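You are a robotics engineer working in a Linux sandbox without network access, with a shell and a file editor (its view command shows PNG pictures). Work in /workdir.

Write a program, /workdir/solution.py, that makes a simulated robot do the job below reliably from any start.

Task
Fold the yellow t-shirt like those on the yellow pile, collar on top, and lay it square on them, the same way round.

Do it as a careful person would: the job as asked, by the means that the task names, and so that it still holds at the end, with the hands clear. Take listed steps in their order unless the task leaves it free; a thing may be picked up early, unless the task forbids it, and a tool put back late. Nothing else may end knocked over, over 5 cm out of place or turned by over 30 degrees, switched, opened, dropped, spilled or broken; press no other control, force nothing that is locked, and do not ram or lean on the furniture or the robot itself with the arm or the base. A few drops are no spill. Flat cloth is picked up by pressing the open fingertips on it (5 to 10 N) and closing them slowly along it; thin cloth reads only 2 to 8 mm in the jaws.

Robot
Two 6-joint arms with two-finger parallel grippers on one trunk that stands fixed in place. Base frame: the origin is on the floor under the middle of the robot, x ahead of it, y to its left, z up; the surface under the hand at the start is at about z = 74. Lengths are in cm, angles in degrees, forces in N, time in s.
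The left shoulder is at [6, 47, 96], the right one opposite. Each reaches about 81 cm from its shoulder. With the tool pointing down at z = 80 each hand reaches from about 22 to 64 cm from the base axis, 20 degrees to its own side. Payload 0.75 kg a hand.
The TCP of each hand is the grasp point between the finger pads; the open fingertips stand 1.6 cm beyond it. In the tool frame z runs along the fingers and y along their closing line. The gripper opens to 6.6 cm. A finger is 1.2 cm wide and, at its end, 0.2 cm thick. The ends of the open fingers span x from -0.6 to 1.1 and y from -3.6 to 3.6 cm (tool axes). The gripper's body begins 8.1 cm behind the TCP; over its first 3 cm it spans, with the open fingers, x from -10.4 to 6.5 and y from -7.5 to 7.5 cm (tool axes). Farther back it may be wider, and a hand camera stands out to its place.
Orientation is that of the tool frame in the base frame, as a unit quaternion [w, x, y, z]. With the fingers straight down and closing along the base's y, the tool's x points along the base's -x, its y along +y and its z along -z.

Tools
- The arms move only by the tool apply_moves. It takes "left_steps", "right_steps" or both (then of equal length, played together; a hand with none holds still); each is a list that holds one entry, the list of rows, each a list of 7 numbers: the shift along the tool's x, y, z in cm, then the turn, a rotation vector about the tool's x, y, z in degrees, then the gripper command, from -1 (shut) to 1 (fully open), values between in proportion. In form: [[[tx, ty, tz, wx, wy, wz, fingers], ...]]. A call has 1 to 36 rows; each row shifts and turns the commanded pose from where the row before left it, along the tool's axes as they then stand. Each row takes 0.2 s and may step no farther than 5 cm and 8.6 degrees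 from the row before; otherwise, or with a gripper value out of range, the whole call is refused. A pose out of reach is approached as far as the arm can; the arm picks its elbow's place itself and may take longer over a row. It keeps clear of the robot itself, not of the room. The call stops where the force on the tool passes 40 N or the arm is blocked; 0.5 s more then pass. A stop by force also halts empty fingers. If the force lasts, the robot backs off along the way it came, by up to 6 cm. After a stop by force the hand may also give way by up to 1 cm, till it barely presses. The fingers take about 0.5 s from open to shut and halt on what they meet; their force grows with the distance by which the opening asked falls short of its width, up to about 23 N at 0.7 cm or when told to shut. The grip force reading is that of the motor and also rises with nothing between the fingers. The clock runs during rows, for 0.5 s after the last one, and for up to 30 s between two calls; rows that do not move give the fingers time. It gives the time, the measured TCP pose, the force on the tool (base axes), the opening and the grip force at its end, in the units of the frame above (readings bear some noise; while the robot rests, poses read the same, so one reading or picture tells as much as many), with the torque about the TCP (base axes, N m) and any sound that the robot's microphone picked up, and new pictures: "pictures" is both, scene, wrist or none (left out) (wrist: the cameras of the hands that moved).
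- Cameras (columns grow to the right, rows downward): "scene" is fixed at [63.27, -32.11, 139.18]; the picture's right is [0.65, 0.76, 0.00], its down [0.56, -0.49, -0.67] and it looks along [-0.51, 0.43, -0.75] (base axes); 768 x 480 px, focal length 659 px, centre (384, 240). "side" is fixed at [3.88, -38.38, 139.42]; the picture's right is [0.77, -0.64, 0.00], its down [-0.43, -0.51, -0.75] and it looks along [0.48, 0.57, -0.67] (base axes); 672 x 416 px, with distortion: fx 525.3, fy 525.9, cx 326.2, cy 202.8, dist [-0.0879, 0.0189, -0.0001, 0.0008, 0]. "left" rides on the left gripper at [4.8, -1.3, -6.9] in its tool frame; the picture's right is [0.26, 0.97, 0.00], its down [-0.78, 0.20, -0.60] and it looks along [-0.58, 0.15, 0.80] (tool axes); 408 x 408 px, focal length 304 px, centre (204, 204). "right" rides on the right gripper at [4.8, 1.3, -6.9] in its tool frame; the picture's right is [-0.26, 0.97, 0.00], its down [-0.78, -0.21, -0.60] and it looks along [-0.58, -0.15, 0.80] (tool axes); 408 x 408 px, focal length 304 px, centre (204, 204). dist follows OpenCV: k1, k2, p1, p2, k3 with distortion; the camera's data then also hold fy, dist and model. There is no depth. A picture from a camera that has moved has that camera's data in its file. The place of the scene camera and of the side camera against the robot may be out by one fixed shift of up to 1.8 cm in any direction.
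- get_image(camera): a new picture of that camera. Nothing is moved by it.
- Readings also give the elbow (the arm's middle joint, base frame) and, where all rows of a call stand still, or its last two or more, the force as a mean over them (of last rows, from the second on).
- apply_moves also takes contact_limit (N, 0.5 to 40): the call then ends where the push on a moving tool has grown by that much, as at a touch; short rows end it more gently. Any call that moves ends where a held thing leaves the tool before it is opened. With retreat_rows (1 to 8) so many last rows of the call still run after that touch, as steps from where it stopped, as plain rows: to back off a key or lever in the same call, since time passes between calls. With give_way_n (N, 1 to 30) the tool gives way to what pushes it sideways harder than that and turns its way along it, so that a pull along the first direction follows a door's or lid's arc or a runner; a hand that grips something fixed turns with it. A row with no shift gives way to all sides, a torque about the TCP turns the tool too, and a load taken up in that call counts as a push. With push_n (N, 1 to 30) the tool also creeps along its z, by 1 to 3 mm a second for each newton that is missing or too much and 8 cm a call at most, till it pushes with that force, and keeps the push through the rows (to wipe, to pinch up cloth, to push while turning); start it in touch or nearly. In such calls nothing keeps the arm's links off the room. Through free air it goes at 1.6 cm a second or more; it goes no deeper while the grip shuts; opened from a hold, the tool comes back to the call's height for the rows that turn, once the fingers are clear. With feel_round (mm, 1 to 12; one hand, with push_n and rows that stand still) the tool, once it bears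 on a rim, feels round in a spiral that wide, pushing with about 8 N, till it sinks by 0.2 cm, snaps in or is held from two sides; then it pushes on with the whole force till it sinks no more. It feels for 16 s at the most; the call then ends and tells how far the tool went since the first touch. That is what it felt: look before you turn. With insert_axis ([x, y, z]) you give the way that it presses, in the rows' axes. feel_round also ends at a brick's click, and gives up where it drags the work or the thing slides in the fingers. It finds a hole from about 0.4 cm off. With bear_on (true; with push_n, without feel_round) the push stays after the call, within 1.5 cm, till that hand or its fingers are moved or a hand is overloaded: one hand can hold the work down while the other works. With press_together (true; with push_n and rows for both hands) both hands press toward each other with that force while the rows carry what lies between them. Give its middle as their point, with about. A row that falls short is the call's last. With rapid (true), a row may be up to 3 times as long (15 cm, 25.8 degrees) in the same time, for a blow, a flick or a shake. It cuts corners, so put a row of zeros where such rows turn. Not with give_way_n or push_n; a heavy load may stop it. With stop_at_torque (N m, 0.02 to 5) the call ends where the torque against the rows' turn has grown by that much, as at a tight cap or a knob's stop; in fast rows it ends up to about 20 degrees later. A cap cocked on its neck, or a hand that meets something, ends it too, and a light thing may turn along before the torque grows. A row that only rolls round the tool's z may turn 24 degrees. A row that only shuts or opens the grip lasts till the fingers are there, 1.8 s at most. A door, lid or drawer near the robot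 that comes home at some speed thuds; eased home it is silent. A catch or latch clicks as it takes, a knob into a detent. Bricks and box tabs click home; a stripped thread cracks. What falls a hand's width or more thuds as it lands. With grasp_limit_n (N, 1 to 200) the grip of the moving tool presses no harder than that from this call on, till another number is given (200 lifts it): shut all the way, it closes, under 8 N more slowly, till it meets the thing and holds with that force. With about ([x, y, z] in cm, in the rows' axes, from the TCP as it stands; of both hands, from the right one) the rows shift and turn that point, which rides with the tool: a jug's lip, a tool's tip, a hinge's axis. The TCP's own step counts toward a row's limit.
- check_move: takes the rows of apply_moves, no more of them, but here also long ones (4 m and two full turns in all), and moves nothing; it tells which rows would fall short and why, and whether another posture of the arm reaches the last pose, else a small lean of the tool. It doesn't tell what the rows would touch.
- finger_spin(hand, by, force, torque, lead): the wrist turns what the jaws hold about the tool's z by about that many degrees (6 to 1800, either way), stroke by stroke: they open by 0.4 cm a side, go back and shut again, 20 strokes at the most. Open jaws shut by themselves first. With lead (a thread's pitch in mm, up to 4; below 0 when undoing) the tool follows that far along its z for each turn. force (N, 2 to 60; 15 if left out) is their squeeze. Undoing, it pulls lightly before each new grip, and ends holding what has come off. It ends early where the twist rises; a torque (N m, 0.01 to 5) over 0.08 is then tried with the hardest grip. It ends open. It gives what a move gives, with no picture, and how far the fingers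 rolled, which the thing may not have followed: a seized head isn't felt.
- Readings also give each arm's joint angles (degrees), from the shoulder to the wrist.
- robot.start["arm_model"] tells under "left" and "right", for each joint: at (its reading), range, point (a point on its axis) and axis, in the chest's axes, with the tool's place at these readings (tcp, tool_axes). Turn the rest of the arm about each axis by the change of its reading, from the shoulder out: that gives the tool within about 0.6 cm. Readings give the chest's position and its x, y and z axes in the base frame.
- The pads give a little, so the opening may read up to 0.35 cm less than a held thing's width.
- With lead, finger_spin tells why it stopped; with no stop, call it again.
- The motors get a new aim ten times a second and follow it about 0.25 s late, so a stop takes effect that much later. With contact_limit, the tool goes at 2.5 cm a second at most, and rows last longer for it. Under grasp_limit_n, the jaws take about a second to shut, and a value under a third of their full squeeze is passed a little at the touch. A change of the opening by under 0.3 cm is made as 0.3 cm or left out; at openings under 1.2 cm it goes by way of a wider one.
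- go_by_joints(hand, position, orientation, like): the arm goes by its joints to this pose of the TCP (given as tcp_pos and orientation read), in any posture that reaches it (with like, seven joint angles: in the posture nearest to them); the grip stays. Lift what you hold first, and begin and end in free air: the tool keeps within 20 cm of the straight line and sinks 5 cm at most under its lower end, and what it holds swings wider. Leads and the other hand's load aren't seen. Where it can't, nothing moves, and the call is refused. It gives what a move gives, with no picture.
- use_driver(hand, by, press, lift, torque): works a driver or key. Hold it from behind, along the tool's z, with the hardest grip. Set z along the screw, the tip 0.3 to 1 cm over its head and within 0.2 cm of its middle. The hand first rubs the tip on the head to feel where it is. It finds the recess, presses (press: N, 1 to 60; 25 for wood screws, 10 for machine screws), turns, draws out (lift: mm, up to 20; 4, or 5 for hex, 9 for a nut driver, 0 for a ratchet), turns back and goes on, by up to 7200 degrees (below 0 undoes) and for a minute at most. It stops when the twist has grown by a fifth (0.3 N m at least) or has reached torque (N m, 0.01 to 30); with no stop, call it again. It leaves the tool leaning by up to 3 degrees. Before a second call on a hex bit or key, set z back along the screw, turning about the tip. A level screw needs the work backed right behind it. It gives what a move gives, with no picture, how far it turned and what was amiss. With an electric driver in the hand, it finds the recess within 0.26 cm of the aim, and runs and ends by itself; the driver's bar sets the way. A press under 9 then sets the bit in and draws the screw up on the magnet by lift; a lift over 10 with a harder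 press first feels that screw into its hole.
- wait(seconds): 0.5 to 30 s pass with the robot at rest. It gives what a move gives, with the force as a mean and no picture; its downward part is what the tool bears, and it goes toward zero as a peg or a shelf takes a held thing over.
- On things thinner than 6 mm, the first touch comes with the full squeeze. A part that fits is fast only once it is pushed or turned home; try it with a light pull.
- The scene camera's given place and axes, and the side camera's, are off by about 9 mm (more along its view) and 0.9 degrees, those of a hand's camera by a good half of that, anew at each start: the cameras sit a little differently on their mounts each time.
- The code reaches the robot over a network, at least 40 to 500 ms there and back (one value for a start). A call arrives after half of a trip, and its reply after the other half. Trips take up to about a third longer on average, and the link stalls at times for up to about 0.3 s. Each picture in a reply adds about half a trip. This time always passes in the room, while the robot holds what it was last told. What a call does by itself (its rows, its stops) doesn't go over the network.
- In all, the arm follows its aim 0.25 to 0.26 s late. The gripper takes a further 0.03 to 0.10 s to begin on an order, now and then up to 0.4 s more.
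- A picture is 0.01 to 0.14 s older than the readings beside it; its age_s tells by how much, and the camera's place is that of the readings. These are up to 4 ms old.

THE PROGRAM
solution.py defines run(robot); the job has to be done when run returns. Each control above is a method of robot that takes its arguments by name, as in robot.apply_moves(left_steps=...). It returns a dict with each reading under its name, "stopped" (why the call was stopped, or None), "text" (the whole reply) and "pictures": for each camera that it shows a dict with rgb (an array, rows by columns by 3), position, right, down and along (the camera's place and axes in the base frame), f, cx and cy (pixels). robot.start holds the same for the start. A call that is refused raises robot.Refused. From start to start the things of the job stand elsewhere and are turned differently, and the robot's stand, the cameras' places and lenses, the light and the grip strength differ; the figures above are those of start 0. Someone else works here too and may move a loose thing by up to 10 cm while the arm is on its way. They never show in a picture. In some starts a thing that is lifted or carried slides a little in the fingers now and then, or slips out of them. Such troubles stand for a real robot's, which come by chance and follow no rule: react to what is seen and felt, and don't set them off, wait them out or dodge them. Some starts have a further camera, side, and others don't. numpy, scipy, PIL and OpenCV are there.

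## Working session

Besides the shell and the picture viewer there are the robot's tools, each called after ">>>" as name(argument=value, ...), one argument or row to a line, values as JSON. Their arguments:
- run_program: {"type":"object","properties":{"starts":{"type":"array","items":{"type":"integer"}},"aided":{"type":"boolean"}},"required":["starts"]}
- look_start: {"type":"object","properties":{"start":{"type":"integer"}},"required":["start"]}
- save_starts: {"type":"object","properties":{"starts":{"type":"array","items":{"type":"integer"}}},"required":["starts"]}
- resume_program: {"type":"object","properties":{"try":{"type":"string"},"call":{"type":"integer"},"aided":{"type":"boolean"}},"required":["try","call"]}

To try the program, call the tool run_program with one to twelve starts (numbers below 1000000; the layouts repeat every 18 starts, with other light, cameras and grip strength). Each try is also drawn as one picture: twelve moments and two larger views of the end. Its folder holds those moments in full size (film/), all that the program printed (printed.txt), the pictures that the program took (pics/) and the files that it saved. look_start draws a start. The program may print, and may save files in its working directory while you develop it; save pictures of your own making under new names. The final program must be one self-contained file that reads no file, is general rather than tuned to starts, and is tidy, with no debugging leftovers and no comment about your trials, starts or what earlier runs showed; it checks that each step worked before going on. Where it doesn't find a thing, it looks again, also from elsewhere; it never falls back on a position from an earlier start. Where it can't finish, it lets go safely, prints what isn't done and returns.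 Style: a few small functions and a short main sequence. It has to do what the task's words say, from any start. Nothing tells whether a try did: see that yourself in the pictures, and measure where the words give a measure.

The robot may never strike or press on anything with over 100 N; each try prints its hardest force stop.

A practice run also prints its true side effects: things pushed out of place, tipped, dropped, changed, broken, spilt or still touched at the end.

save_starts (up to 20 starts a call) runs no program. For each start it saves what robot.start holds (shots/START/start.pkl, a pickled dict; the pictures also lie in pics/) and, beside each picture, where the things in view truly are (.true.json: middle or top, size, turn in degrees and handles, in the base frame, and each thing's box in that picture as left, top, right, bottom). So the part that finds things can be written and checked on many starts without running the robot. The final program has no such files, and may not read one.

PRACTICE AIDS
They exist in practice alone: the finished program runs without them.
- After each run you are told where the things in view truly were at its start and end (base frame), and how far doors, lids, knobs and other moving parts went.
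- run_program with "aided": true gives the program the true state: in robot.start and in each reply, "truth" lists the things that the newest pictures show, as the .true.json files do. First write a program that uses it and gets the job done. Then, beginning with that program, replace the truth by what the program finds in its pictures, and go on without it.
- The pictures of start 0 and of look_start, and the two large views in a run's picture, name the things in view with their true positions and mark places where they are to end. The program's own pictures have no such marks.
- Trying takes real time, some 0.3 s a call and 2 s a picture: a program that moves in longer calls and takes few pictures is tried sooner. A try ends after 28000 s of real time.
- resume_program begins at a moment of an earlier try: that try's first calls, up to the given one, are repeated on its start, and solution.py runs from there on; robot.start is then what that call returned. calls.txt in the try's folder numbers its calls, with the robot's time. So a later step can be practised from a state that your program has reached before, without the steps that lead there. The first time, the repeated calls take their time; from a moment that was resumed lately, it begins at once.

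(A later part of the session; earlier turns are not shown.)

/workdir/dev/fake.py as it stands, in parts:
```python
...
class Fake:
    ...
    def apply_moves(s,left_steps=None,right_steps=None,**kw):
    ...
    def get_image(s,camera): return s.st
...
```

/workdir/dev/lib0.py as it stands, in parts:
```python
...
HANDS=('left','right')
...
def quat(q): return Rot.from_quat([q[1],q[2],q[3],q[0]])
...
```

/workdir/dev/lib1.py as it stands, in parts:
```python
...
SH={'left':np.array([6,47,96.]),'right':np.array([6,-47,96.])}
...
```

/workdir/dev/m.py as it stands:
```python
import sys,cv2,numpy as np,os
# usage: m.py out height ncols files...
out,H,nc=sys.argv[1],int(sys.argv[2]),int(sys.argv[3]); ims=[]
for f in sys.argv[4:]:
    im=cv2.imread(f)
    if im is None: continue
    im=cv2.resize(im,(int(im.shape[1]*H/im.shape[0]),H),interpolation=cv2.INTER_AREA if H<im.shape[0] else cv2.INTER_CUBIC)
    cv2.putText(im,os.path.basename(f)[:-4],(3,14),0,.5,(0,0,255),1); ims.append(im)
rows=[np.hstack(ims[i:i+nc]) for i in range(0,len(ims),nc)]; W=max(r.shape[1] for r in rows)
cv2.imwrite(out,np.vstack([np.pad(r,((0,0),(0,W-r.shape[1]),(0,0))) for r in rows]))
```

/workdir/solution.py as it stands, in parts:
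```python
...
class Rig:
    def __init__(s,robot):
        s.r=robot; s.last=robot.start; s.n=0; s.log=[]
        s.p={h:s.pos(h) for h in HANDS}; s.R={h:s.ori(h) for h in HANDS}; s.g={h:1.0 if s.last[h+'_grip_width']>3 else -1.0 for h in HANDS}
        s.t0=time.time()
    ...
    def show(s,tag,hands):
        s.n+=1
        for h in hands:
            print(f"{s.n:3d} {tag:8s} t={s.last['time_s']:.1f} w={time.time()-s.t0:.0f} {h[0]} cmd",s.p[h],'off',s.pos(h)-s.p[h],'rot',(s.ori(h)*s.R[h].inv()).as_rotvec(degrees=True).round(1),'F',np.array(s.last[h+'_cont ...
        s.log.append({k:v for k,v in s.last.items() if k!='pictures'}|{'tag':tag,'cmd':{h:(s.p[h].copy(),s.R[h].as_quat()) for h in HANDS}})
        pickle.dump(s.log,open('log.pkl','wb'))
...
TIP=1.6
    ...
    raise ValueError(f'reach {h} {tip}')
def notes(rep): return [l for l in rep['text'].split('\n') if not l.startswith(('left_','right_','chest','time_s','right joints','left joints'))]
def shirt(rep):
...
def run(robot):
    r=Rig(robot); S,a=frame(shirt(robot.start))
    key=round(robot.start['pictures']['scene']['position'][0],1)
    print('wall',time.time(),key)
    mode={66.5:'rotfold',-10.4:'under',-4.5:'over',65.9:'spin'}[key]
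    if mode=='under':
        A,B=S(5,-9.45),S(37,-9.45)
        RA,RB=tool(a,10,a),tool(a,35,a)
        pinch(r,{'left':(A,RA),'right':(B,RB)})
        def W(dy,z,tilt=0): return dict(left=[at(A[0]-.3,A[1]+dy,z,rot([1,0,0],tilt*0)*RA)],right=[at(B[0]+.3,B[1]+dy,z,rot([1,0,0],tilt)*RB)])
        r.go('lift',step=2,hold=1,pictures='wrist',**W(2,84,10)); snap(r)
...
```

```bash
cd /workdir; ls runs; grep wall runs/00[4-9]*/printed.txt
```

```text
002_start1
003_start15
004_start14
004_start15
004_start8
004_start9
runs/004_start14/printed.txt:wall 1798311459.6106453 -4.5
runs/004_start14/printed.txt:wall 1798311660.1177928
runs/004_start15/printed.txt:wall 1798311459.4724233 66.5
runs/004_start15/printed.txt:wall 1798311705.417628
runs/004_start8/printed.txt:wall 1798311459.3779016 65.9
runs/004_start8/printed.txt:wall 1798311731.0697613
runs/004_start9/printed.txt:wall 1798311460.1866004 -10.4
runs/004_start9/printed.txt:wall 1798311641.7417738
```

```bash
cd /workdir/runs; cd 004_start9/pics; python3 /workdir/dev/m.py /workdir/dev/v.png 300 3 $(ls *_scene.png | tail -n 6) $(ls *_side.png | tail -n 6); cd ../../004_start14/pics;  python3 /workdir/dev/m.py /workdir/dev/w.png 300 3 $(ls *_scene.png | tail -n 7 | sed 3d) $(ls *_side.png | tail -n 3); grep -E 'spin|truth|down' ../printed.txt | head -12 | cut -c1-200
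```

```text
  2 down     t=5.3 w=11 l cmd [27.39  1.21 75.4 ] off [ 0.24 -0.2   0.66] rot [-0.3 -0.2 -0.2] F [-0.9  1.6  5.2] w 6.57 0.0 
  2 down     t=5.3 w=11 r cmd [55.16 -2.84 75.25] off [0.2  0.22 0.77] rot [ 0.5  0.1 -0.2] F [-5.  -4.9  5.4] w 6.61 0.1 
  3 spin     t=8.6 w=37 l cmd [33.04 12.11 75.4 ] off [-0.21 -1.03  0.63] rot [-1.1 -0.7 -0.8] F [ 0.1 -3.8  6.7] w 6.61 0.0 
  3 spin     t=8.6 w=37 r cmd [ 49.55 -10.81  75.36] off [0.54 0.58 0.56] rot [ 0.7 -0.7  0.6] F [3.8 3.5 6.5] w 6.61 0.0 
   truth  {'own_corners': [[50.7, -24.9, 74.2], [70.9, 1.4, 74.3], [47.8, 29.0, 74.2], [18.4, -9.5, 74.2]], 'neck': [28.3, 15.4, 74.2], 'top_z': 76.0, 'lies_open': 1.0}
  4 spin     t=12.5 w=66 l cmd [45.01 17.   75.4 ] off [-0.31 -0.66  0.65] rot [-0.8 -0.5 -0.1] F [-4.1  1.2  4.9] w 6.61 0.0 
  4 spin     t=12.5 w=66 r cmd [ 39.99 -11.    75.4 ] off [ 0.92 -0.22  0.37] rot [ 0.3 -0.5  0. ] F [3.1 0.1 6.1] w 6.61 0.1 
   truth  {'own_corners': [[30.5, -21.4, 74.2], [63.5, -18.0, 74.3], [67.6, 17.7, 74.2], [19.6, 12.5, 74.2]], 'neck': [44.3, 22.7, 74.2], 'top_z': 75.9, 'lies_open': 1.0}
  7 down     t=19.4 w=93 l cmd [27.58 14.16 74.9 ] off [ 0.34 -0.41  1.11] rot [-0.8 -0.7 -0.5] F [-2.7  4.8 20. ] w 6.61 0.1 
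  7 down     t=19.4 w=93 r cmd [ 31.81 -16.65  74.9 ] off [0.27 0.48 0.8 ] rot [ 1.1 -0.5 -0.2] F [-0.8 -1.8  9.3] w 6.57 0.1 
   truth  {'own_corners': [[32.8, -19.2, 80.9], [60.4, -19.4, 74.2], [66.9, 15.8, 74.2], [32.4, 15.1, 75.2]], 'neck': [41.2, 22.6, 74.2], 'top_z': 83.6, 'lies_open': 0.8}
   truth  {'own_corners': [[38.8, -19.4, 78.0], [60.4, -19.4, 74.2], [66.9, 15.9, 74.2], [37.8, 15.3, 75.4]], 'neck': [41.1, 22.4, 74.2], 'top_z': 80.1, 'lies_open': 0.69}
```

View /workdir/dev/v.png

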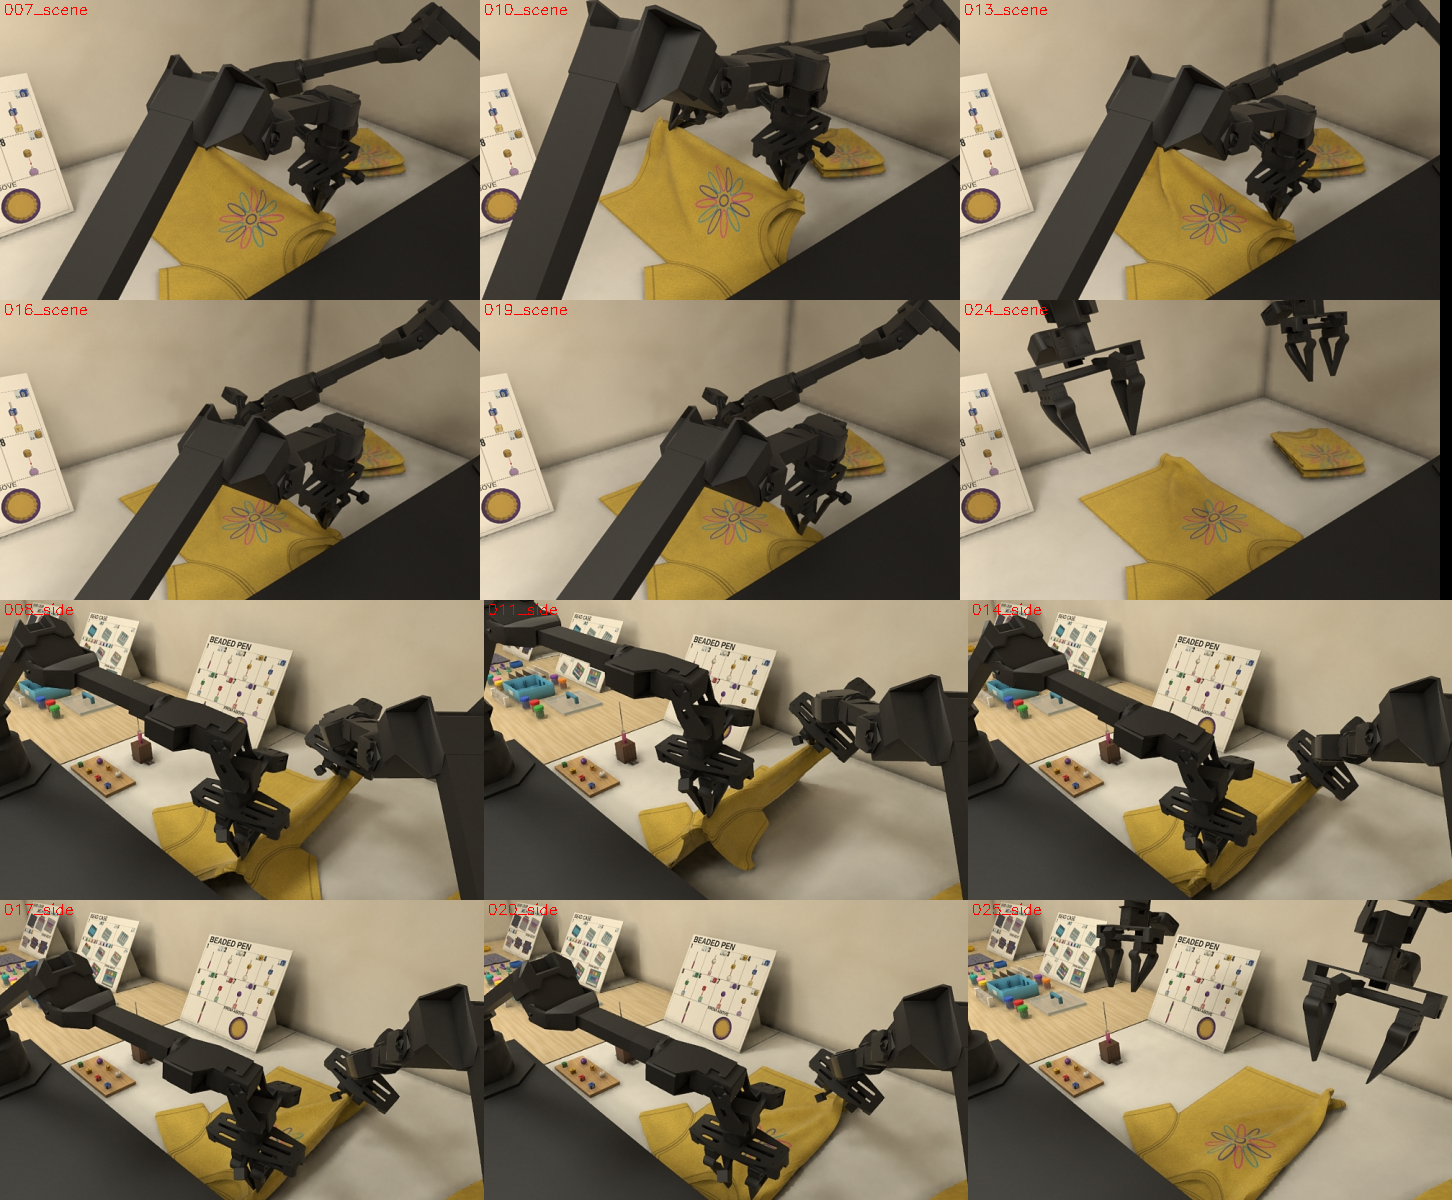

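View /workdir/dev/w.png

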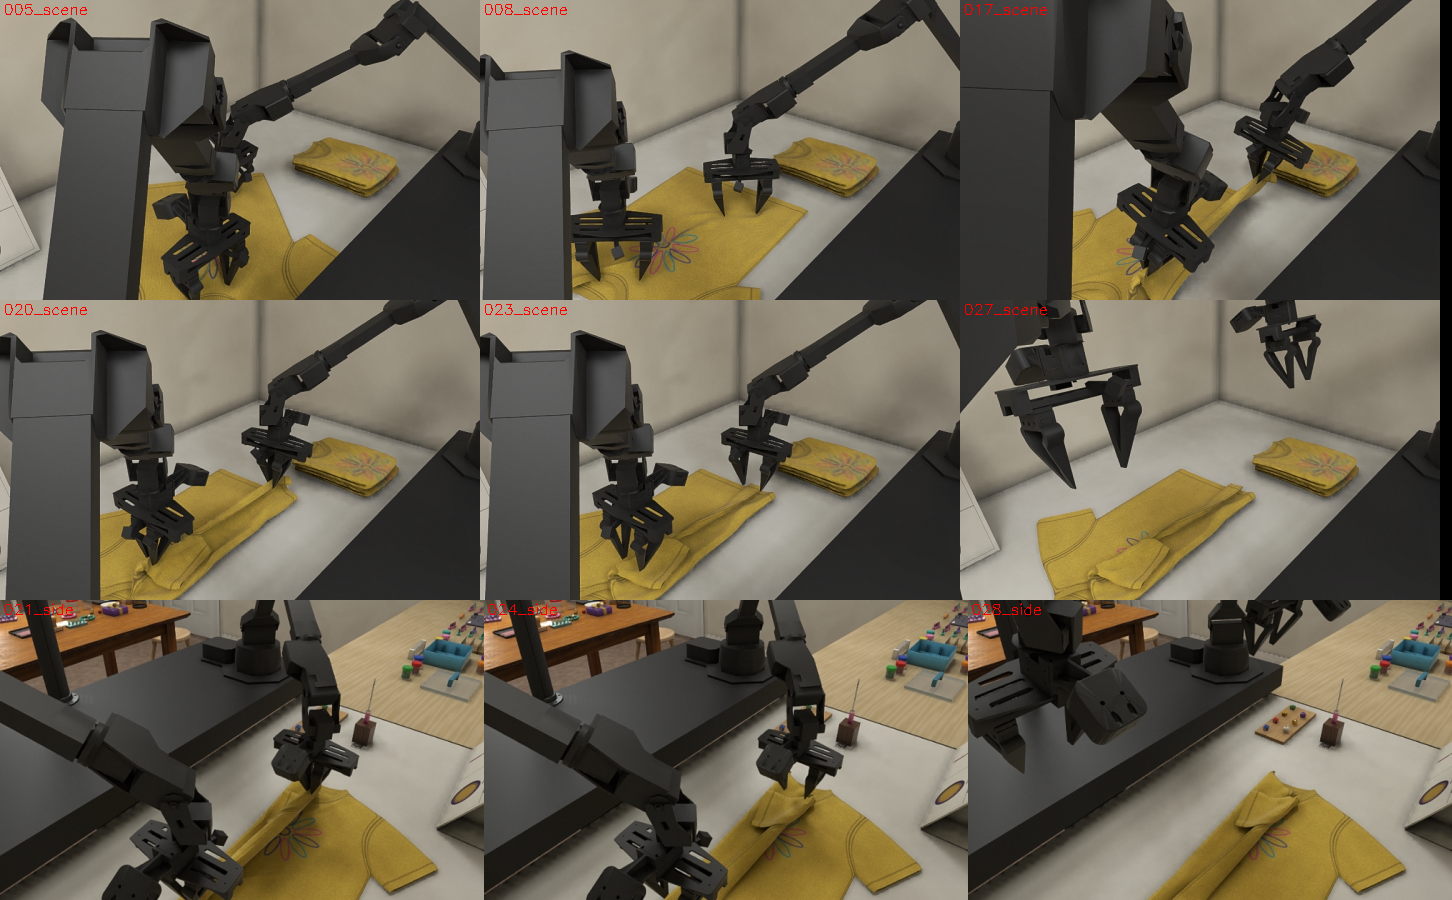

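```bash
cd /workdir/runs; cd 004_start15/pics; python3 /workdir/dev/m.py /workdir/dev/v.png 300 3 $(ls *_side.png | tail -n 6) $(ls *_scene.png | tail -n 3) $(ls ../../004_start8/pics/*_side.png | tail -n 3) ; grep -E ' (down|pinch) ' ../../004*/printed.txt | cut -c7-150; python3 - <<'E'
import pickle
L=pickle.load(open('/workdir/runs/004_start8/log.pkl','rb'))
for l in L[6:12]: print(l['tag'],l['left_joint angles'],l['right_joint angles'])
E
```

```text
004_start14/printed.txt:  2 down     t=5.3 w=11 l cmd [27.39  1.21 75.4 ] off [ 0.24 -0.2   0.66] rot [-0.3 -0.2 -0.2] F [-0.9  1.6  5.2] w 6.57
004_start14/printed.txt:  2 down     t=5.3 w=11 r cmd [55.16 -2.84 75.25] off [0.2  0.22 0.77] rot [ 0.5  0.1 -0.2] F [-5.  -4.9  5.4] w 6.61 0.
004_start14/printed.txt:  7 down     t=19.4 w=93 l cmd [27.58 14.16 74.9 ] off [ 0.34 -0.41  1.11] rot [-0.8 -0.7 -0.5] F [-2.7  4.8 20. ] w 6.6
004_start14/printed.txt:  7 down     t=19.4 w=93 r cmd [ 31.81 -16.65  74.9 ] off [0.27 0.48 0.8 ] rot [ 1.1 -0.5 -0.2] F [-0.8 -1.8  9.3] w 6.5
004_start14/printed.txt:  8 pinch    t=23.7 w=129 l cmd [27.58 14.16 74.9 ] off [ 0.4  -0.68  1.05] rot [-1.3 -0.8 -0.3] F [-2.3  2.9 13.7] w 0.
004_start14/printed.txt:  8 pinch    t=23.7 w=129 r cmd [ 31.81 -16.65  74.9 ] off [0.41 0.53 0.79] rot [ 1.2 -0.7 -0.1] F [ 0.3 -0.1 10.2] w 0.
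004_start15/printed.txt:  2 down     t=5.7 w=15 l cmd [26.62 -8.29 74.88] off [ 0.12 -0.21  0.83] rot [-0.1 -0.2 -0.5] F [-2.1  6.3  7.9] w 6.6 
004_start15/printed.txt:  2 down     t=5.7 w=15 r cmd [57.93 -6.63 74.61] off [0.44 0.27 1.27] rot [ 0.6 -0.6 -0.1] F [-4.6 -3.8  9.4] w 6.59 0.
004_start15/printed.txt:  3 pinch    t=14.7 w=89 l cmd [26.62 -8.29 74.88] off [ 0.46 -0.38  0.84] rot [-0.7 -0.6 -0.1] F [0.  2.4 7.9] w 0.72 3
004_start15/printed.txt:  3 pinch    t=14.7 w=89 r cmd [57.93 -6.63 74.61] off [0.46 0.55 1.27] rot [ 0.9 -0.6  0.3] F [-2.2 -1.5  9.8] w 0.4 20
004_start8/printed.txt:  2 down     t=5.3 w=10 l cmd [27.39  1.21 75.4 ] off [ 0.29 -0.04  0.29] rot [ 0.1 -0.2 -0.1] F [-1.3  2.7  2.3] w 6.6 0
004_start8/printed.txt:  2 down     t=5.3 w=10 r cmd [55.16 -2.84 75.25] off [0.06 0.02 0.76] rot [ 0.4  0.2 -0.5] F [-5.4 -4.1  5.7] w 6.6 0.0 
004_start8/printed.txt:  7 down     t=18.8 w=99 l cmd [35.54 16.75 74.9 ] off [ 0.11 -0.32  0.86] rot [-0.6 -0.3  0.1] F [-3.2  4.5 12. ] w 6.6 
004_start8/printed.txt:  7 down     t=18.8 w=99 r cmd [ 36.82 -17.23  74.9 ] off [0.3  0.58 1.03] rot [ 0.8 -0.6  0.4] F [-2.4 -2.3 12.3] w 6.6 
004_start8/printed.txt:  8 pinch    t=28.2 w=182 l cmd [35.54 16.75 74.9 ] off [ 0.3  -0.48  0.88] rot [-1.  -0.7  0.1] F [-2.2  2.3  9.7] w 0.7
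004_start8/printed.txt:  8 pinch    t=28.2 w=182 r cmd [ 36.82 -17.23  74.9 ] off [0.39 0.71 0.97] rot [ 1.2 -0.7  0.3] F [-0.6  0.2 12.6] w 0.3
004_start9/printed.txt:  2 down     t=5.6 w=14 l cmd [26.61 -8.29 74.88] off [ 0.29 -0.29  1.2 ] rot [-0.2 -0.7 -0.2] F [-2.1  4.3 11.7] w 6.6 0
004_start9/printed.txt:  2 down     t=5.6 w=14 r cmd [57.92 -6.67 74.61] off [0.44 0.49 1.69] rot [ 0.2 -1.   0.4] F [-4.5 -4.5 11. ] w 6.6 0.0 
004_start9/printed.txt:  3 pinch    t=9.9 w=50 l cmd [26.61 -8.29 74.88] off [ 0.52 -0.35  1.01] rot [-0.7 -0.9 -0. ] F [0.2 1.2 8.1] w 0.36 24.
004_start9/printed.txt:  3 pinch    t=9.9 w=50 r cmd [57.92 -6.67 74.61] off [0.67 0.47 1.65] rot [ 1.  -1.3  0.2] F [-0.5  0.   9.6] w 0.42 33.
down [45.7, 34.1, 0.0, 102.5, 0.3, 42.8, -42.2] [44.2, 34.8, 0.0, 100.5, 0.4, 43.7, 131.2]
pinch [45.8, 34.2, 0.0, 102.2, 0.3, 42.5, -42.2] [44.1, 34.9, 0.0, 100.5, 0.6, 43.2, 131.1]
lift [47.5, 21.3, 0.0, 103.5, -9.3, 49.8, -34.6] [45.6, 22.4, 0.0, 102.1, -8.8, 49.6, 139.0]
lift [54.2, 13.8, 0.0, 112.2, -51.3, 41.4, 2.4] [51.9, 14.3, 0.0, 110.9, -49.9, 40.1, 174.7]
lower [55.1, 13.9, 0.0, 114.2, -54.6, 40.0, 7.2] [51.9, 14.3, 0.0, 111.0, -50.0, 40.0, 174.8]
lower [55.9, 17.1, 0.0, 116.2, -52.3, 36.9, 8.7] [52.4, 16.0, 0.0, 113.1, -47.4, 37.7, 175.7]
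```

View /workdir/dev/v.png

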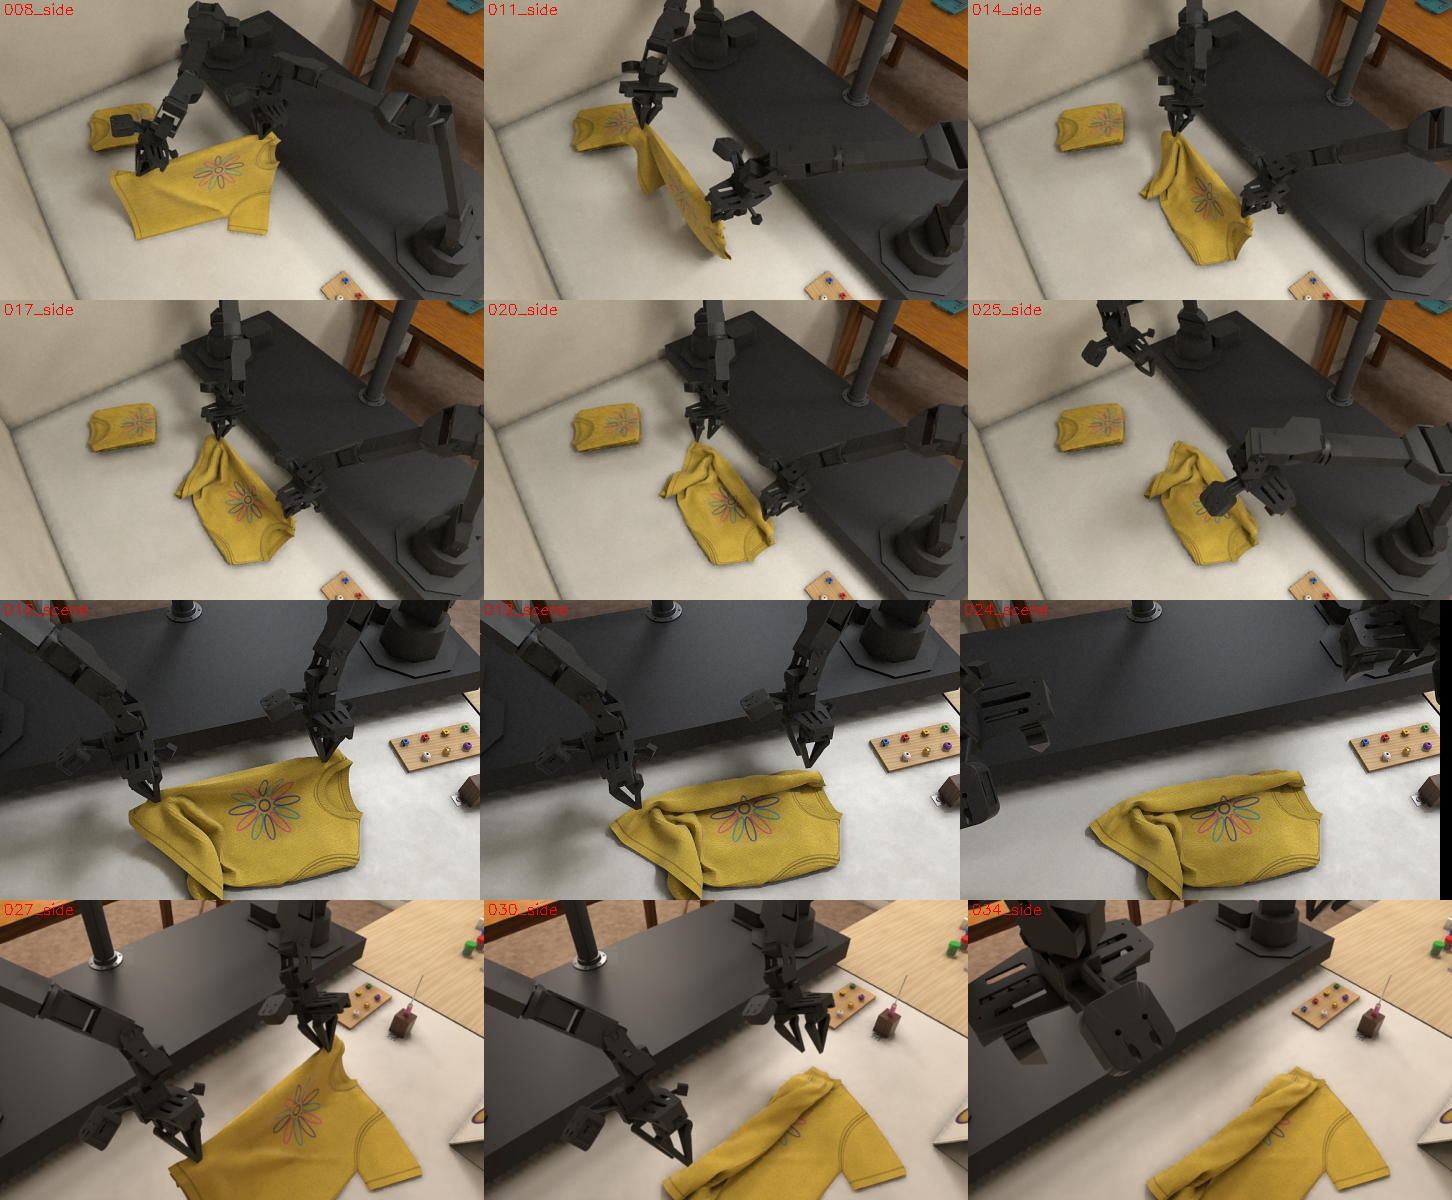

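```bash
cd /workdir; cat >> dev/lib1.py <<'E'
def joints(h,p,R):
    """waist, shoulder elevation, elbow inner angle, forearm roll, wrist pitch, wrist roll (degrees)"""
    M=R.as_matrix(); w=p-20*M[:,2]-SH[h]; d=np.linalg.norm(w); L1,L2=30.58,30.0
    az=np.arctan2(w[1],w[0]); e=np.array([np.cos(az),np.sin(az),0]); s=np.array([-e[1],e[0],0])
    el=np.arcsin(w[2]/d)+np.arccos(np.clip((L1*L1+d*d-L2*L2)/(2*L1*d),-1,1))
    f=w-L1*(np.cos(el)*e+[0,0,np.sin(el)]); f/=np.linalg.norm(f)
    n=np.cross(s,f)
    a,b,c=Rot.from_matrix(np.stack([n,s,f],1).T@M).as_euler('ZYZ',degrees=True)
    sg=-1 if h=='left' else 1
    return np.array([sg*np.degrees(az),78.7-np.degrees(el),d,sg*a,b,sg*c])
E
python3 - <<'E'
exec(open('/workdir/dev/lib0.py').read()); exec(open('/workdir/dev/lib1.py').read())
L=pickle.load(open('/workdir/runs/004_start8/log.pkl','rb'))
for l in L[:12:3]:
  for h in HANDS: print(h,l[h+'_joint angles'],joints(h,np.array(l[h+'_tcp_pos']),quat(l[h+'_orientation'])))
E
```

```text
left [64.8, 42.5, 0.0, 77.7, -0.2, 59.4, 112.7] [ 64.75  42.4   50.68  -0.12  59.53 112.71]
right [40.9, 60.0, 0.0, 47.1, 4.1, 48.4, -8.7] [40.89 59.82 57.61  4.12 48.26 -8.75]
left [38.0, 43.9, 0.0, 82.3, 0.7, 53.7, -7.4] [37.97 43.72 49.27  0.65 53.55 -7.34]
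right [45.7, 44.6, 0.0, 80.5, -0.3, 54.1, 90.9] [45.68 44.45 49.84 -0.34 54.11 90.9 ]
left [45.7, 34.1, 0.0, 102.5, 0.3, 42.8, -42.2] [ 45.78  33.93  42.35   0.3   42.76 -42.17]
right [44.2, 34.8, 0.0, 100.5, 0.4, 43.7, 131.2] [ 44.21  34.7   43.11   0.22  43.7  131.46]
left [54.2, 13.8, 0.0, 112.2, -51.3, 41.4, 2.4] [ 54.17  13.64  38.54 -51.23  41.41   2.27]
right [51.9, 14.3, 0.0, 110.9, -49.9, 40.1, 174.7] [ 51.94  14.22  39.09 -49.83  40.08 174.68]
```

```bash
cd /workdir; cat > dev/lib.py <<'E'
import time, pickle
import numpy as np, cv2
from scipy.spatial.transform import Rotation as Rot
np.set_printoptions(precision=1, suppress=True, linewidth=170)
HANDS=('left','right'); TIP=1.6
DOWN=Rot.from_matrix([[-1,0,0],[0,1,0],[0,0,-1]])
SH={'left':np.array([6,47,96.]),'right':np.array([6,-47,96.])}
X,Y,Z,YAW,TILT,LEAN,G=range(7)
def log(*a):
    with open('log.txt','a') as f: print(*a,file=f)
def P(x,y,z,yaw=0,tilt=0,lean=0,g=1): return np.array([x,y,z,yaw,tilt,lean,g],float)
def W(p,**k):
    p=p.copy()
    for n,v in k.items():
        i='x y z yaw tilt lean g'.split().index(n.removeprefix('d'))
        p[i]=p[i]+v if n[0]=='d' else v
    return p
def ori(p): return Rot.from_euler('ZXY',[p[YAW],p[TILT],-p[LEAN]],degrees=True)*DOWN
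def tcp(p): return p[:3]-ori(p).apply([0,0,TIP])
def quat(q): return Rot.from_quat([q[1],q[2],q[3],q[0]])
def read(rep,h,near=0):
    R=quat(rep[h+'_orientation']); a,b,c=(R*DOWN.inv()).as_euler('ZXY',degrees=True)
    return np.array([*(rep[h+'_tcp_pos']+R.apply([0,0,TIP])),near+(a-near+180)%360-180,b,-c,rep[h+'_grip_width']/3.3-1]).clip([-999]*6+[-1],[999]*6+[1])
def joints(h,p):
    M=ori(p).as_matrix(); w=p[:3]-21.6*M[:,2]-SH[h]; d=np.linalg.norm(w); L1,L2=30.58,30.0
    az=np.arctan2(w[1],w[0]); e=np.array([np.cos(az),np.sin(az),0]); s=np.array([-e[1],e[0],0])
    el=np.arcsin(w[2]/d)+np.arccos(np.clip((L1*L1+d*d-L2*L2)/(2*L1*d),-1,1))
    f=w-L1*(np.cos(el)*e+[0,0,np.sin(el)]); f/=np.linalg.norm(f)
    a,b,c=Rot.from_matrix(np.stack([np.cross(s,f),s,f],1).T@M).as_euler('ZYZ',degrees=True)
    sg=-1 if h=='left' else 1
    return np.array([sg*np.degrees(az),78.7-np.degrees(el),d,sg*a,b,sg*c])
def notes(rep): return [l for l in rep['text'].split('\n') if not l.startswith(('left_','right_','chest','time_s','right joints','left joints'))]
class Rig:
    def __init__(s,robot):
        s.r=robot; s.last=robot.start; s.n=0; s.log=[]; s.t0=time.time(); s.truth=robot.start.get('truth',[])
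        s.p={h:read(s.last,h) for h in HANDS}
    def go(s,tag,ways=None,step=4.,turn=8.,hold=0,gstep=.7,pictures=None,left=None,right=None,**kw):
        ways=ways or {h:w for h,w in(('left',left),('right',right)) if w is not None}
        ways={h:np.atleast_2d(w) for h,w in ways.items()}
        path={h:[s.p[h]] for h in ways}
        for k in range(len(next(iter(ways.values())))):
            n=1
            for h in ways:
                a,b=path[h][-1],ways[h][k]; d=b-a
                n=max(n,np.linalg.norm(d[:3])/step,np.linalg.norm(d[3:6])/turn*(1.2 if np.count_nonzero(abs(d[3:6])>5)>1 else 1),abs(d[G])/gstep)
            for h in ways: path[h]+=list(np.linspace(path[h][-1],ways[h][k],int(np.ceil(n))+1)[1:])
        for h in ways:
            path[h]+=[path[h][-1]]*hold
            J=np.array([joints(h,p) for p in path[h]])
            if J[:,2].max()>60 or abs(J[:,5]).max()>168 or J[:,4].max()>120 or abs(np.diff(J[:,[3,5]],axis=0)).max()>25 or J[:,1].max()>69: log('LIMIT',tag,h,J.min(0),J.max(0))
        n=len(path[h])-1
        for i in range(0,n,36):
            a={}
            for h in ways:
                Q=path[h][i:i+37]
                a[h+'_steps']=[[[*map(float,ori(p).inv().apply(tcp(q)-tcp(p))),*map(float,(ori(p).inv()*ori(q)).as_rotvec(degrees=True)),float(np.clip(q[G],-1,1))] for p,q in zip(Q,Q[1:])]]
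                s.p[h]=Q[-1].copy()
            if pictures and i+36>=n: a['pictures']=pictures
            s.last=s.r.apply_moves(**a,**kw); s.n+=1
            s.truth=s.last.get('truth') or s.truth
            for h in ways:
                log(f"{s.n:3d} {tag:7s} t={s.last['time_s']:.1f} w={time.time()-s.t0:.0f} {h[0]}",s.p[h],'off',(read(s.last,h,s.p[h][YAW])-s.p[h])[:6],'F',np.array(s.last[h+'_contact_force']),'w',s.last[h+'_grip_width'],notes(s.last) or '')
            s.log.append({k:v for k,v in s.last.items() if k!='pictures'}|{'tag':tag,'cmd':dict(s.p),'n':s.n})
            pickle.dump(s.log,open('log.pkl','wb'))
            if notes(s.last): break
        return s.last
    def by(s,tag,hands=HANDS,opt={},**k): return s.go(tag,{h:W(s.p[h],**k) for h in hands},**opt)
    def snap(s,cams=('scene','side')):
        for c in cams: rep=s.r.get_image(camera=c); s.n+=1; s.truth=rep.get('truth') or s.truth
        t=s.shirt()
        if t: log('   truth',{k:t[k] for k in('own_corners','neck','top_z','lies_open')})
    def shirt(s):
        for t in s.truth:
            if 'neck' in t: return t
MODEL=np.array([[43.5,-16.65],[43.5,16.65],[8.8,25.2],[8.8,-25.2],[0,0]])
def frame(t,use=(0,1,2,3,4)):
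    Q=np.array(t['own_corners']+[t['neck']])[list(use),:2]@[1,1j]; M=MODEL[list(use)]@[1,1j]
    z=((Q-Q.mean())*np.conj(M-M.mean())).sum(); z/=abs(z)
    def S(u,v): w=Q.mean()+z*(u+1j*v-M.mean()); return np.array([w.real,w.imag])
    return S,np.degrees(np.angle(z))
def which(robot): return KEYS.get(tuple(robot.start['pictures']['scene']['position'].round(1)),-1)
E
python3 - <<'E'
import pickle
K={}
for s in range(18):
    d=pickle.load(open(f'/workdir/shots/{s}/start.pkl','rb')); K[tuple(float(v) for v in d['pictures']['scene']['position'].round(1))]=s
open('/workdir/dev/lib.py','a').write('KEYS='+repr(K)+'\n')
E
cat > dev/e3.py <<'E'
def pinch(r,spots,depth=.8):
    r.go('above',{h:[W(p,z=82),W(p,z=77)] for h,p in spots.items()},hold=1)
    r.go('down',{h:W(p,z=74.3-depth) for h,p in spots.items()},step=.8,hold=1)
    r.go('pinch',{h:W(r.p[h],g=-1) for h in spots},gstep=.25,hold=1)
def spin(r,c2=(43,3.)):
    S,a=frame(r.shirt()); A,B=S(6,3),S(34,-5)
    L,R=P(*A,82,a),P(*B,82,a+180,0,-28)
    r.go('above',left=[W(r.p['left'],z=95),L,W(L,z=77)],right=[W(r.p['right'],z=95,yaw=90),R,W(R,z=77)],hold=1)
    r.by('down',z=73.8,opt=dict(step=.8,hold=1))
    C=S(20,0); Ls=[];Rs=[]
    for t in np.linspace(0,1,13)[1:]:
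        d=(-94-a)*t; Q=Rot.from_euler('z',d,degrees=True); c=C+(np.array(c2)-C)*t
        Ls.append(P(*(c+Q.apply([*(A-C),0])[:2]),73.8,a+d)); Rs.append(P(*(c+Q.apply([*(B-C),0])[:2]),73.8,a+180+d,0,-28*(1-t)))
    r.go('spin',left=Ls,right=Rs,step=2.5,hold=1)
    r.by('up',dz=8); r.snap(['scene'])
def under(r,sg,S,a,g,tilt,lean,h,drag,uh,uc,zrel):
    """sg=-1 near side"""
    A,B=S(uc,sg*9.45),S(uh,sg*9.45)
    L,R=P(*A,0,a,0,lean,g),P(*B,0,a+180,0,lean,g)
    pinch(r,{'left':L,'right':R})
    n=S(0,-sg)-S(0,0); e=S(1,0)-S(0,0)
    def w(d,z,t,gg=-1,pull=.4): return dict(left=W(L,x=(A+d*n-pull*e)[0],y=(A+d*n-pull*e)[1],z=z,tilt=-sg*t,g=gg),right=W(R,x=(B+d*n+pull*e)[0],y=(B+d*n+pull*e)[1],z=z,tilt=sg*t,g=gg))
    def go(tag,ws,**k): r.go(tag,{h:[x[h] for x in ws] for h in HANDS},**k)
    go('lift',[w(2,79,10),w(h*.75,75+h,tilt)],step=2.5,hold=1,pictures='wrist')
    go('lower',[w(3,79.5,tilt)],step=2,pictures='wrist')
    go('lower',[w(-drag+2,zrel,tilt)],step=1.5,hold=1,pictures='wrist'); r.snap()
    go('open',[w(-drag+2,zrel,tilt,-.3),w(-drag-2,zrel+3,tilt,-.3),w(-drag-3,86,10,0)],step=2)
    r.go('away',left=P(32,26,98,-90,0,0),right=P(32,-26,98,90,0,0),pictures='wrist'); r.snap()
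def run(robot):
    r=Rig(robot); k=which(robot)
    V={15:(0,45,17,2,41.5,3.5,75.6),9:(.3,45,17,2,41.5,3.5,75.6),14:(1,45,17,2,41.5,3.5,75.6),8:(0,30,17,2,41.5,3.5,75.2),2:(-.2,45,17,2,42,3,75.6),7:(0,45,15,4,40,5,75.6),1:(0,45,19,2,41.5,3.5,76.5)}
    if k in V:
        g,tilt,h,drag,uh,uc,zrel=V[k]
        spin(r,(41.5,3)); S,a=frame(r.shirt())
        if abs(a+90)>20: S,a=(lambda u,v:np.array([41.5+v,23-u])),-90
        under(r,-1,S,a,g,tilt,10,h,drag,uh,uc,zrel)
        S,a=frame(r.shirt(),(1,2,4))
        if abs(a+90)>20: S,a=(lambda u,v:np.array([39.5+v,23-u])),-90
        under(r,1,S,a,g,min(tilt,38),30,h-1,drag-1,uh,uc,zrel)
    else:
        S,a=frame(r.shirt()); u,v,yaw,g={12:(5,15,90,.3),13:(5,15,0,.3),10:(8,20,90,.3)}[k]
        L,R=P(*S(u,v),0,a-yaw,0,0,g),P(*S(u,-v),0,a+yaw,0,0,g)
        pinch(r,{'left':L,'right':R})
        def w(x,z,t): return {h:W(p,x=x,y=p[Y]+(.3 if h=='left' else -.3),z=z,g=-1,**({'lean':t} if yaw==0 else {'tilt':t*(1 if h=='left' else -1)})) for h,p in(('left',L),('right',R))}
        def go(tag,ws,**k): r.go(tag,{h:[x[h] for x in ws] for h in HANDS},**k)
        go('lift',[w(30,90,0),w(27,74+43.5-u+2,10)],step=3,hold=2); r.snap()
        go('lay',[w(35,106,20),w(50,89,25)],step=2.5); r.snap()
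        go('lay',[w(62,77,35)],step=2.5,hold=1); r.snap()
        r.by('open',g=0); r.by('up',dz=10)
        r.go('away',left=P(32,26,98,-yaw,0,0),right=P(32,-26,98,yaw,0,0),pictures='wrist'); r.snap()
E
cat > dev/dry.sh <<'E'
rm -f /tmp/log.txt; for s in "$@"; do echo "== $s" >> /tmp/log.txt; python3 /workdir/dev/fake.py $s; done; grep -E 'LIMIT|==' /tmp/log.txt
E
cat dev/lib.py dev/e3.py > solution.py; sh dev/dry.sh 15 9 14 8 2 7 1 12 13 10
```

```text
== 15
LIMIT down right [  48.2   66.7   59.2  -23.4   57.  -126.3] [  48.2   70.2   59.3  -22.8   59.5 -125.1]
LIMIT spin right [  46.3   40.6   46.9  -23.6   49.5 -125.1] [ 50.9  70.2  59.3  -0.   65.4 -35.1]
LIMIT open left [  53.4   -0.1   24.5 -117.3   24.   -35.1] [73.3 27.4 31.1 -3.2 39.4 83.8]
LIMIT open right [  54.5    1.2   25.4 -114.7   24.8  -33.7] [73.9 27.9 31.8 -3.7 39.3 81.6]
LIMIT open left [ 15.8  41.8  53.4  33.1  73.  -79.9] [ 18.   72.1  59.8  40.  103.2 -63.1]
LIMIT open right [ 16.8  42.5  53.8  33.1  72.9 -78.7] [ 19.   73.9  60.1  40.7 104.  -61.2]
== 9
LIMIT down right [  48.2   66.6   59.2  -23.5   56.9 -126.2] [  48.2   70.1   59.3  -22.8   59.4 -125. ]
LIMIT spin right [  46.3   40.6   46.9  -23.6   49.5 -125. ] [ 50.9  70.1  59.3   0.   65.4 -35.1]
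LIMIT open left [  53.4   -0.1   24.5 -117.3   24.   -35.1] [73.3 27.4 31.1 -3.2 39.4 83.8]
LIMIT open right [  54.5    1.2   25.4 -114.7   24.8  -33.7] [73.9 27.9 31.8 -3.7 39.3 81.6]
LIMIT open left [ 15.8  41.8  53.4  33.1  73.  -79.9] [ 18.   72.1  59.8  40.  103.2 -63.1]
LIMIT open right [ 16.8  42.5  53.8  33.1  72.9 -78.7] [ 19.   73.9  60.1  40.7 104.  -61.2]
== 14
LIMIT down right [  48.2   66.6   59.2  -23.5   56.9 -126.2] [  48.2   70.1   59.3  -22.8   59.4 -125. ]
LIMIT spin right [  46.3   40.6   46.9  -23.6   49.5 -125. ] [ 50.9  70.1  59.3   0.   65.4 -35.1]
LIMIT open left [  53.4   -0.1   24.5 -117.3   24.   -35.1] [73.3 27.4 31.1 -3.2 39.4 83.8]
LIMIT open right [  54.5    1.2   25.4 -114.7   24.8  -33.7] [73.9 27.9 31.8 -3.7 39.3 81.6]
LIMIT open left [ 15.8  41.8  53.4  33.1  73.  -79.9] [ 18.   72.1  59.8  40.  103.2 -63.1]
LIMIT open right [ 16.8  42.5  53.8  33.1  72.9 -78.7] [ 19.   73.9  60.1  40.7 104.  -61.2]
== 8
LIMIT down right [  48.2   66.6   59.2  -23.5   56.9 -126.2] [  48.2   70.1   59.3  -22.8   59.4 -125. ]
LIMIT spin right [  46.3   40.6   46.9  -23.6   49.5 -125. ] [ 50.9  70.1  59.3   0.   65.4 -35.1]
LIMIT open left [  53.4   -0.1   26.  -102.7   18.9  -35.1] [63.9 22.2 31.1 -3.2 36.6 63.1]
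LIMIT open right [ 54.5   1.2  26.9 -98.4  19.1 -33.7] [64.9 22.9 31.8 -3.7 37.  59.6]
== 2
LIMIT down right [  48.2   66.7   59.2  -23.4   57.  -126.3] [  48.2   70.2   59.3  -22.8   59.5 -125.1]
LIMIT spin right [  46.3   40.6   46.9  -23.6   49.5 -125.1] [ 50.9  70.2  59.3  -0.   65.4 -35.1]
LIMIT open left [  52.8   -0.8   24.  -118.6   23.6  -35.9] [72.9 27.1 30.7 -3.  39.4 84.8]
LIMIT open right [  54.     0.5   25.  -116.    24.4  -34.4] [73.6 27.6 31.5 -3.5 39.3 82.7]
LIMIT open left [ 15.4  41.5  53.3  33.1  73.  -80.5] [ 17.5  71.3  59.7  39.8 102.9 -64. ]
LIMIT open right [ 16.3  42.2  53.6  33.1  72.9 -79.3] [ 18.5  72.9  59.9  40.4 103.5 -62.2]
== 7
LIMIT down right [  48.2   66.6   59.2  -23.5   56.9 -126.2] [  48.2   70.1   59.3  -22.8   59.4 -125. ]
LIMIT spin right [  46.3   40.6   46.9  -23.6   49.5 -125. ] [ 50.9  70.1  59.3   0.   65.4 -35.1]
LIMIT open left [  58.3    0.1   25.5 -110.4   26.4  -28.8] [78.6 27.7 31.2 -5.2 40.7 81.6]
LIMIT open right [  59.3    1.5   26.4 -108.1   27.2  -27.6] [79.  28.2 32.  -5.5 40.7 79.4]
LIMIT lower left [ 17.8  54.9  54.5  39.9  88.8 -71.2] [ 19.1  69.4  58.5  40.3  95.2 -67.4]
LIMIT lower right [ 18.7  55.6  54.8  40.4  88.8 -70.1] [ 20.1  70.6  58.8  40.7  95.6 -65.9]
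LIMIT open left [ 16.7  47.3  55.8  32.4  76.6 -76.5] [ 18.8  82.1  62.1  42.2 109.7 -56. ]
LIMIT open right [ 17.5  48.2  56.1  32.4  76.7 -75.3] [ 19.8  82.1  62.4  42.4 109.2 -55.3]
== 1
LIMIT down right [  48.2   66.6   59.2  -23.5   56.9 -126.2] [  48.2   70.1   59.3  -22.8   59.4 -125. ]
LIMIT spin right [  46.3   40.6   46.9  -23.6   49.5 -125. ] [ 50.9  70.1  59.3   0.   65.4 -35.1]
LIMIT open left [  53.4   -0.1   24.4 -115.3   24.6  -35.1] [73.3 25.3 31.1 -3.2 38.9 81.2]
LIMIT open right [  54.5    1.2   25.4 -112.7   25.4  -33.7] [73.9 25.8 31.8 -3.7 38.9 79.1]
LIMIT open left [ 15.8  41.8  53.4  33.1  73.  -79.9] [ 18.   71.   59.8  40.2 103.7 -62.7]
LIMIT open right [ 16.8  42.5  53.8  33.1  72.9 -78.7] [ 19.   72.8  60.   40.8 104.5 -60.8]
== 12
== 13
== 10
```

```bash
cd /workdir; sed -i 's/S(6,3),S(34,-5)/S(6,3),S(33,-6)/; s/w(-drag-2,zrel+3,tilt,-.3),w(-drag-3,86,10,0)/w(-drag+.5,zrel+3,tilt-5,-.3),w(-drag+1,88,10,0)/; s/7:(0,45,15,4,40,5,75.6)/7:(0,45,15,3,40,5,75.6)/' dev/e3.py; cat dev/lib.py dev/e3.py > solution.py; sh dev/dry.sh 15 7
```

```text
== 15
LIMIT open left [  47.6    1.6   25.8 -117.3   21.4  -42.8] [65.  27.4 34.2 -0.8 41.7 83.8]
LIMIT open right [  48.7    2.8   26.7 -114.7   22.3  -41.3] [65.9 27.9 34.9 -1.2 42.1 81.6]
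== 7
LIMIT open left [  50.7    2.4   26.8 -112.    23.4  -38.9] [68.3 27.9 34.6 -1.9 42.  81.1]
LIMIT open right [  51.8    3.7   27.7 -109.5   24.3  -37.6] [69.1 28.5 35.4 -2.3 42.4 78.9]
```

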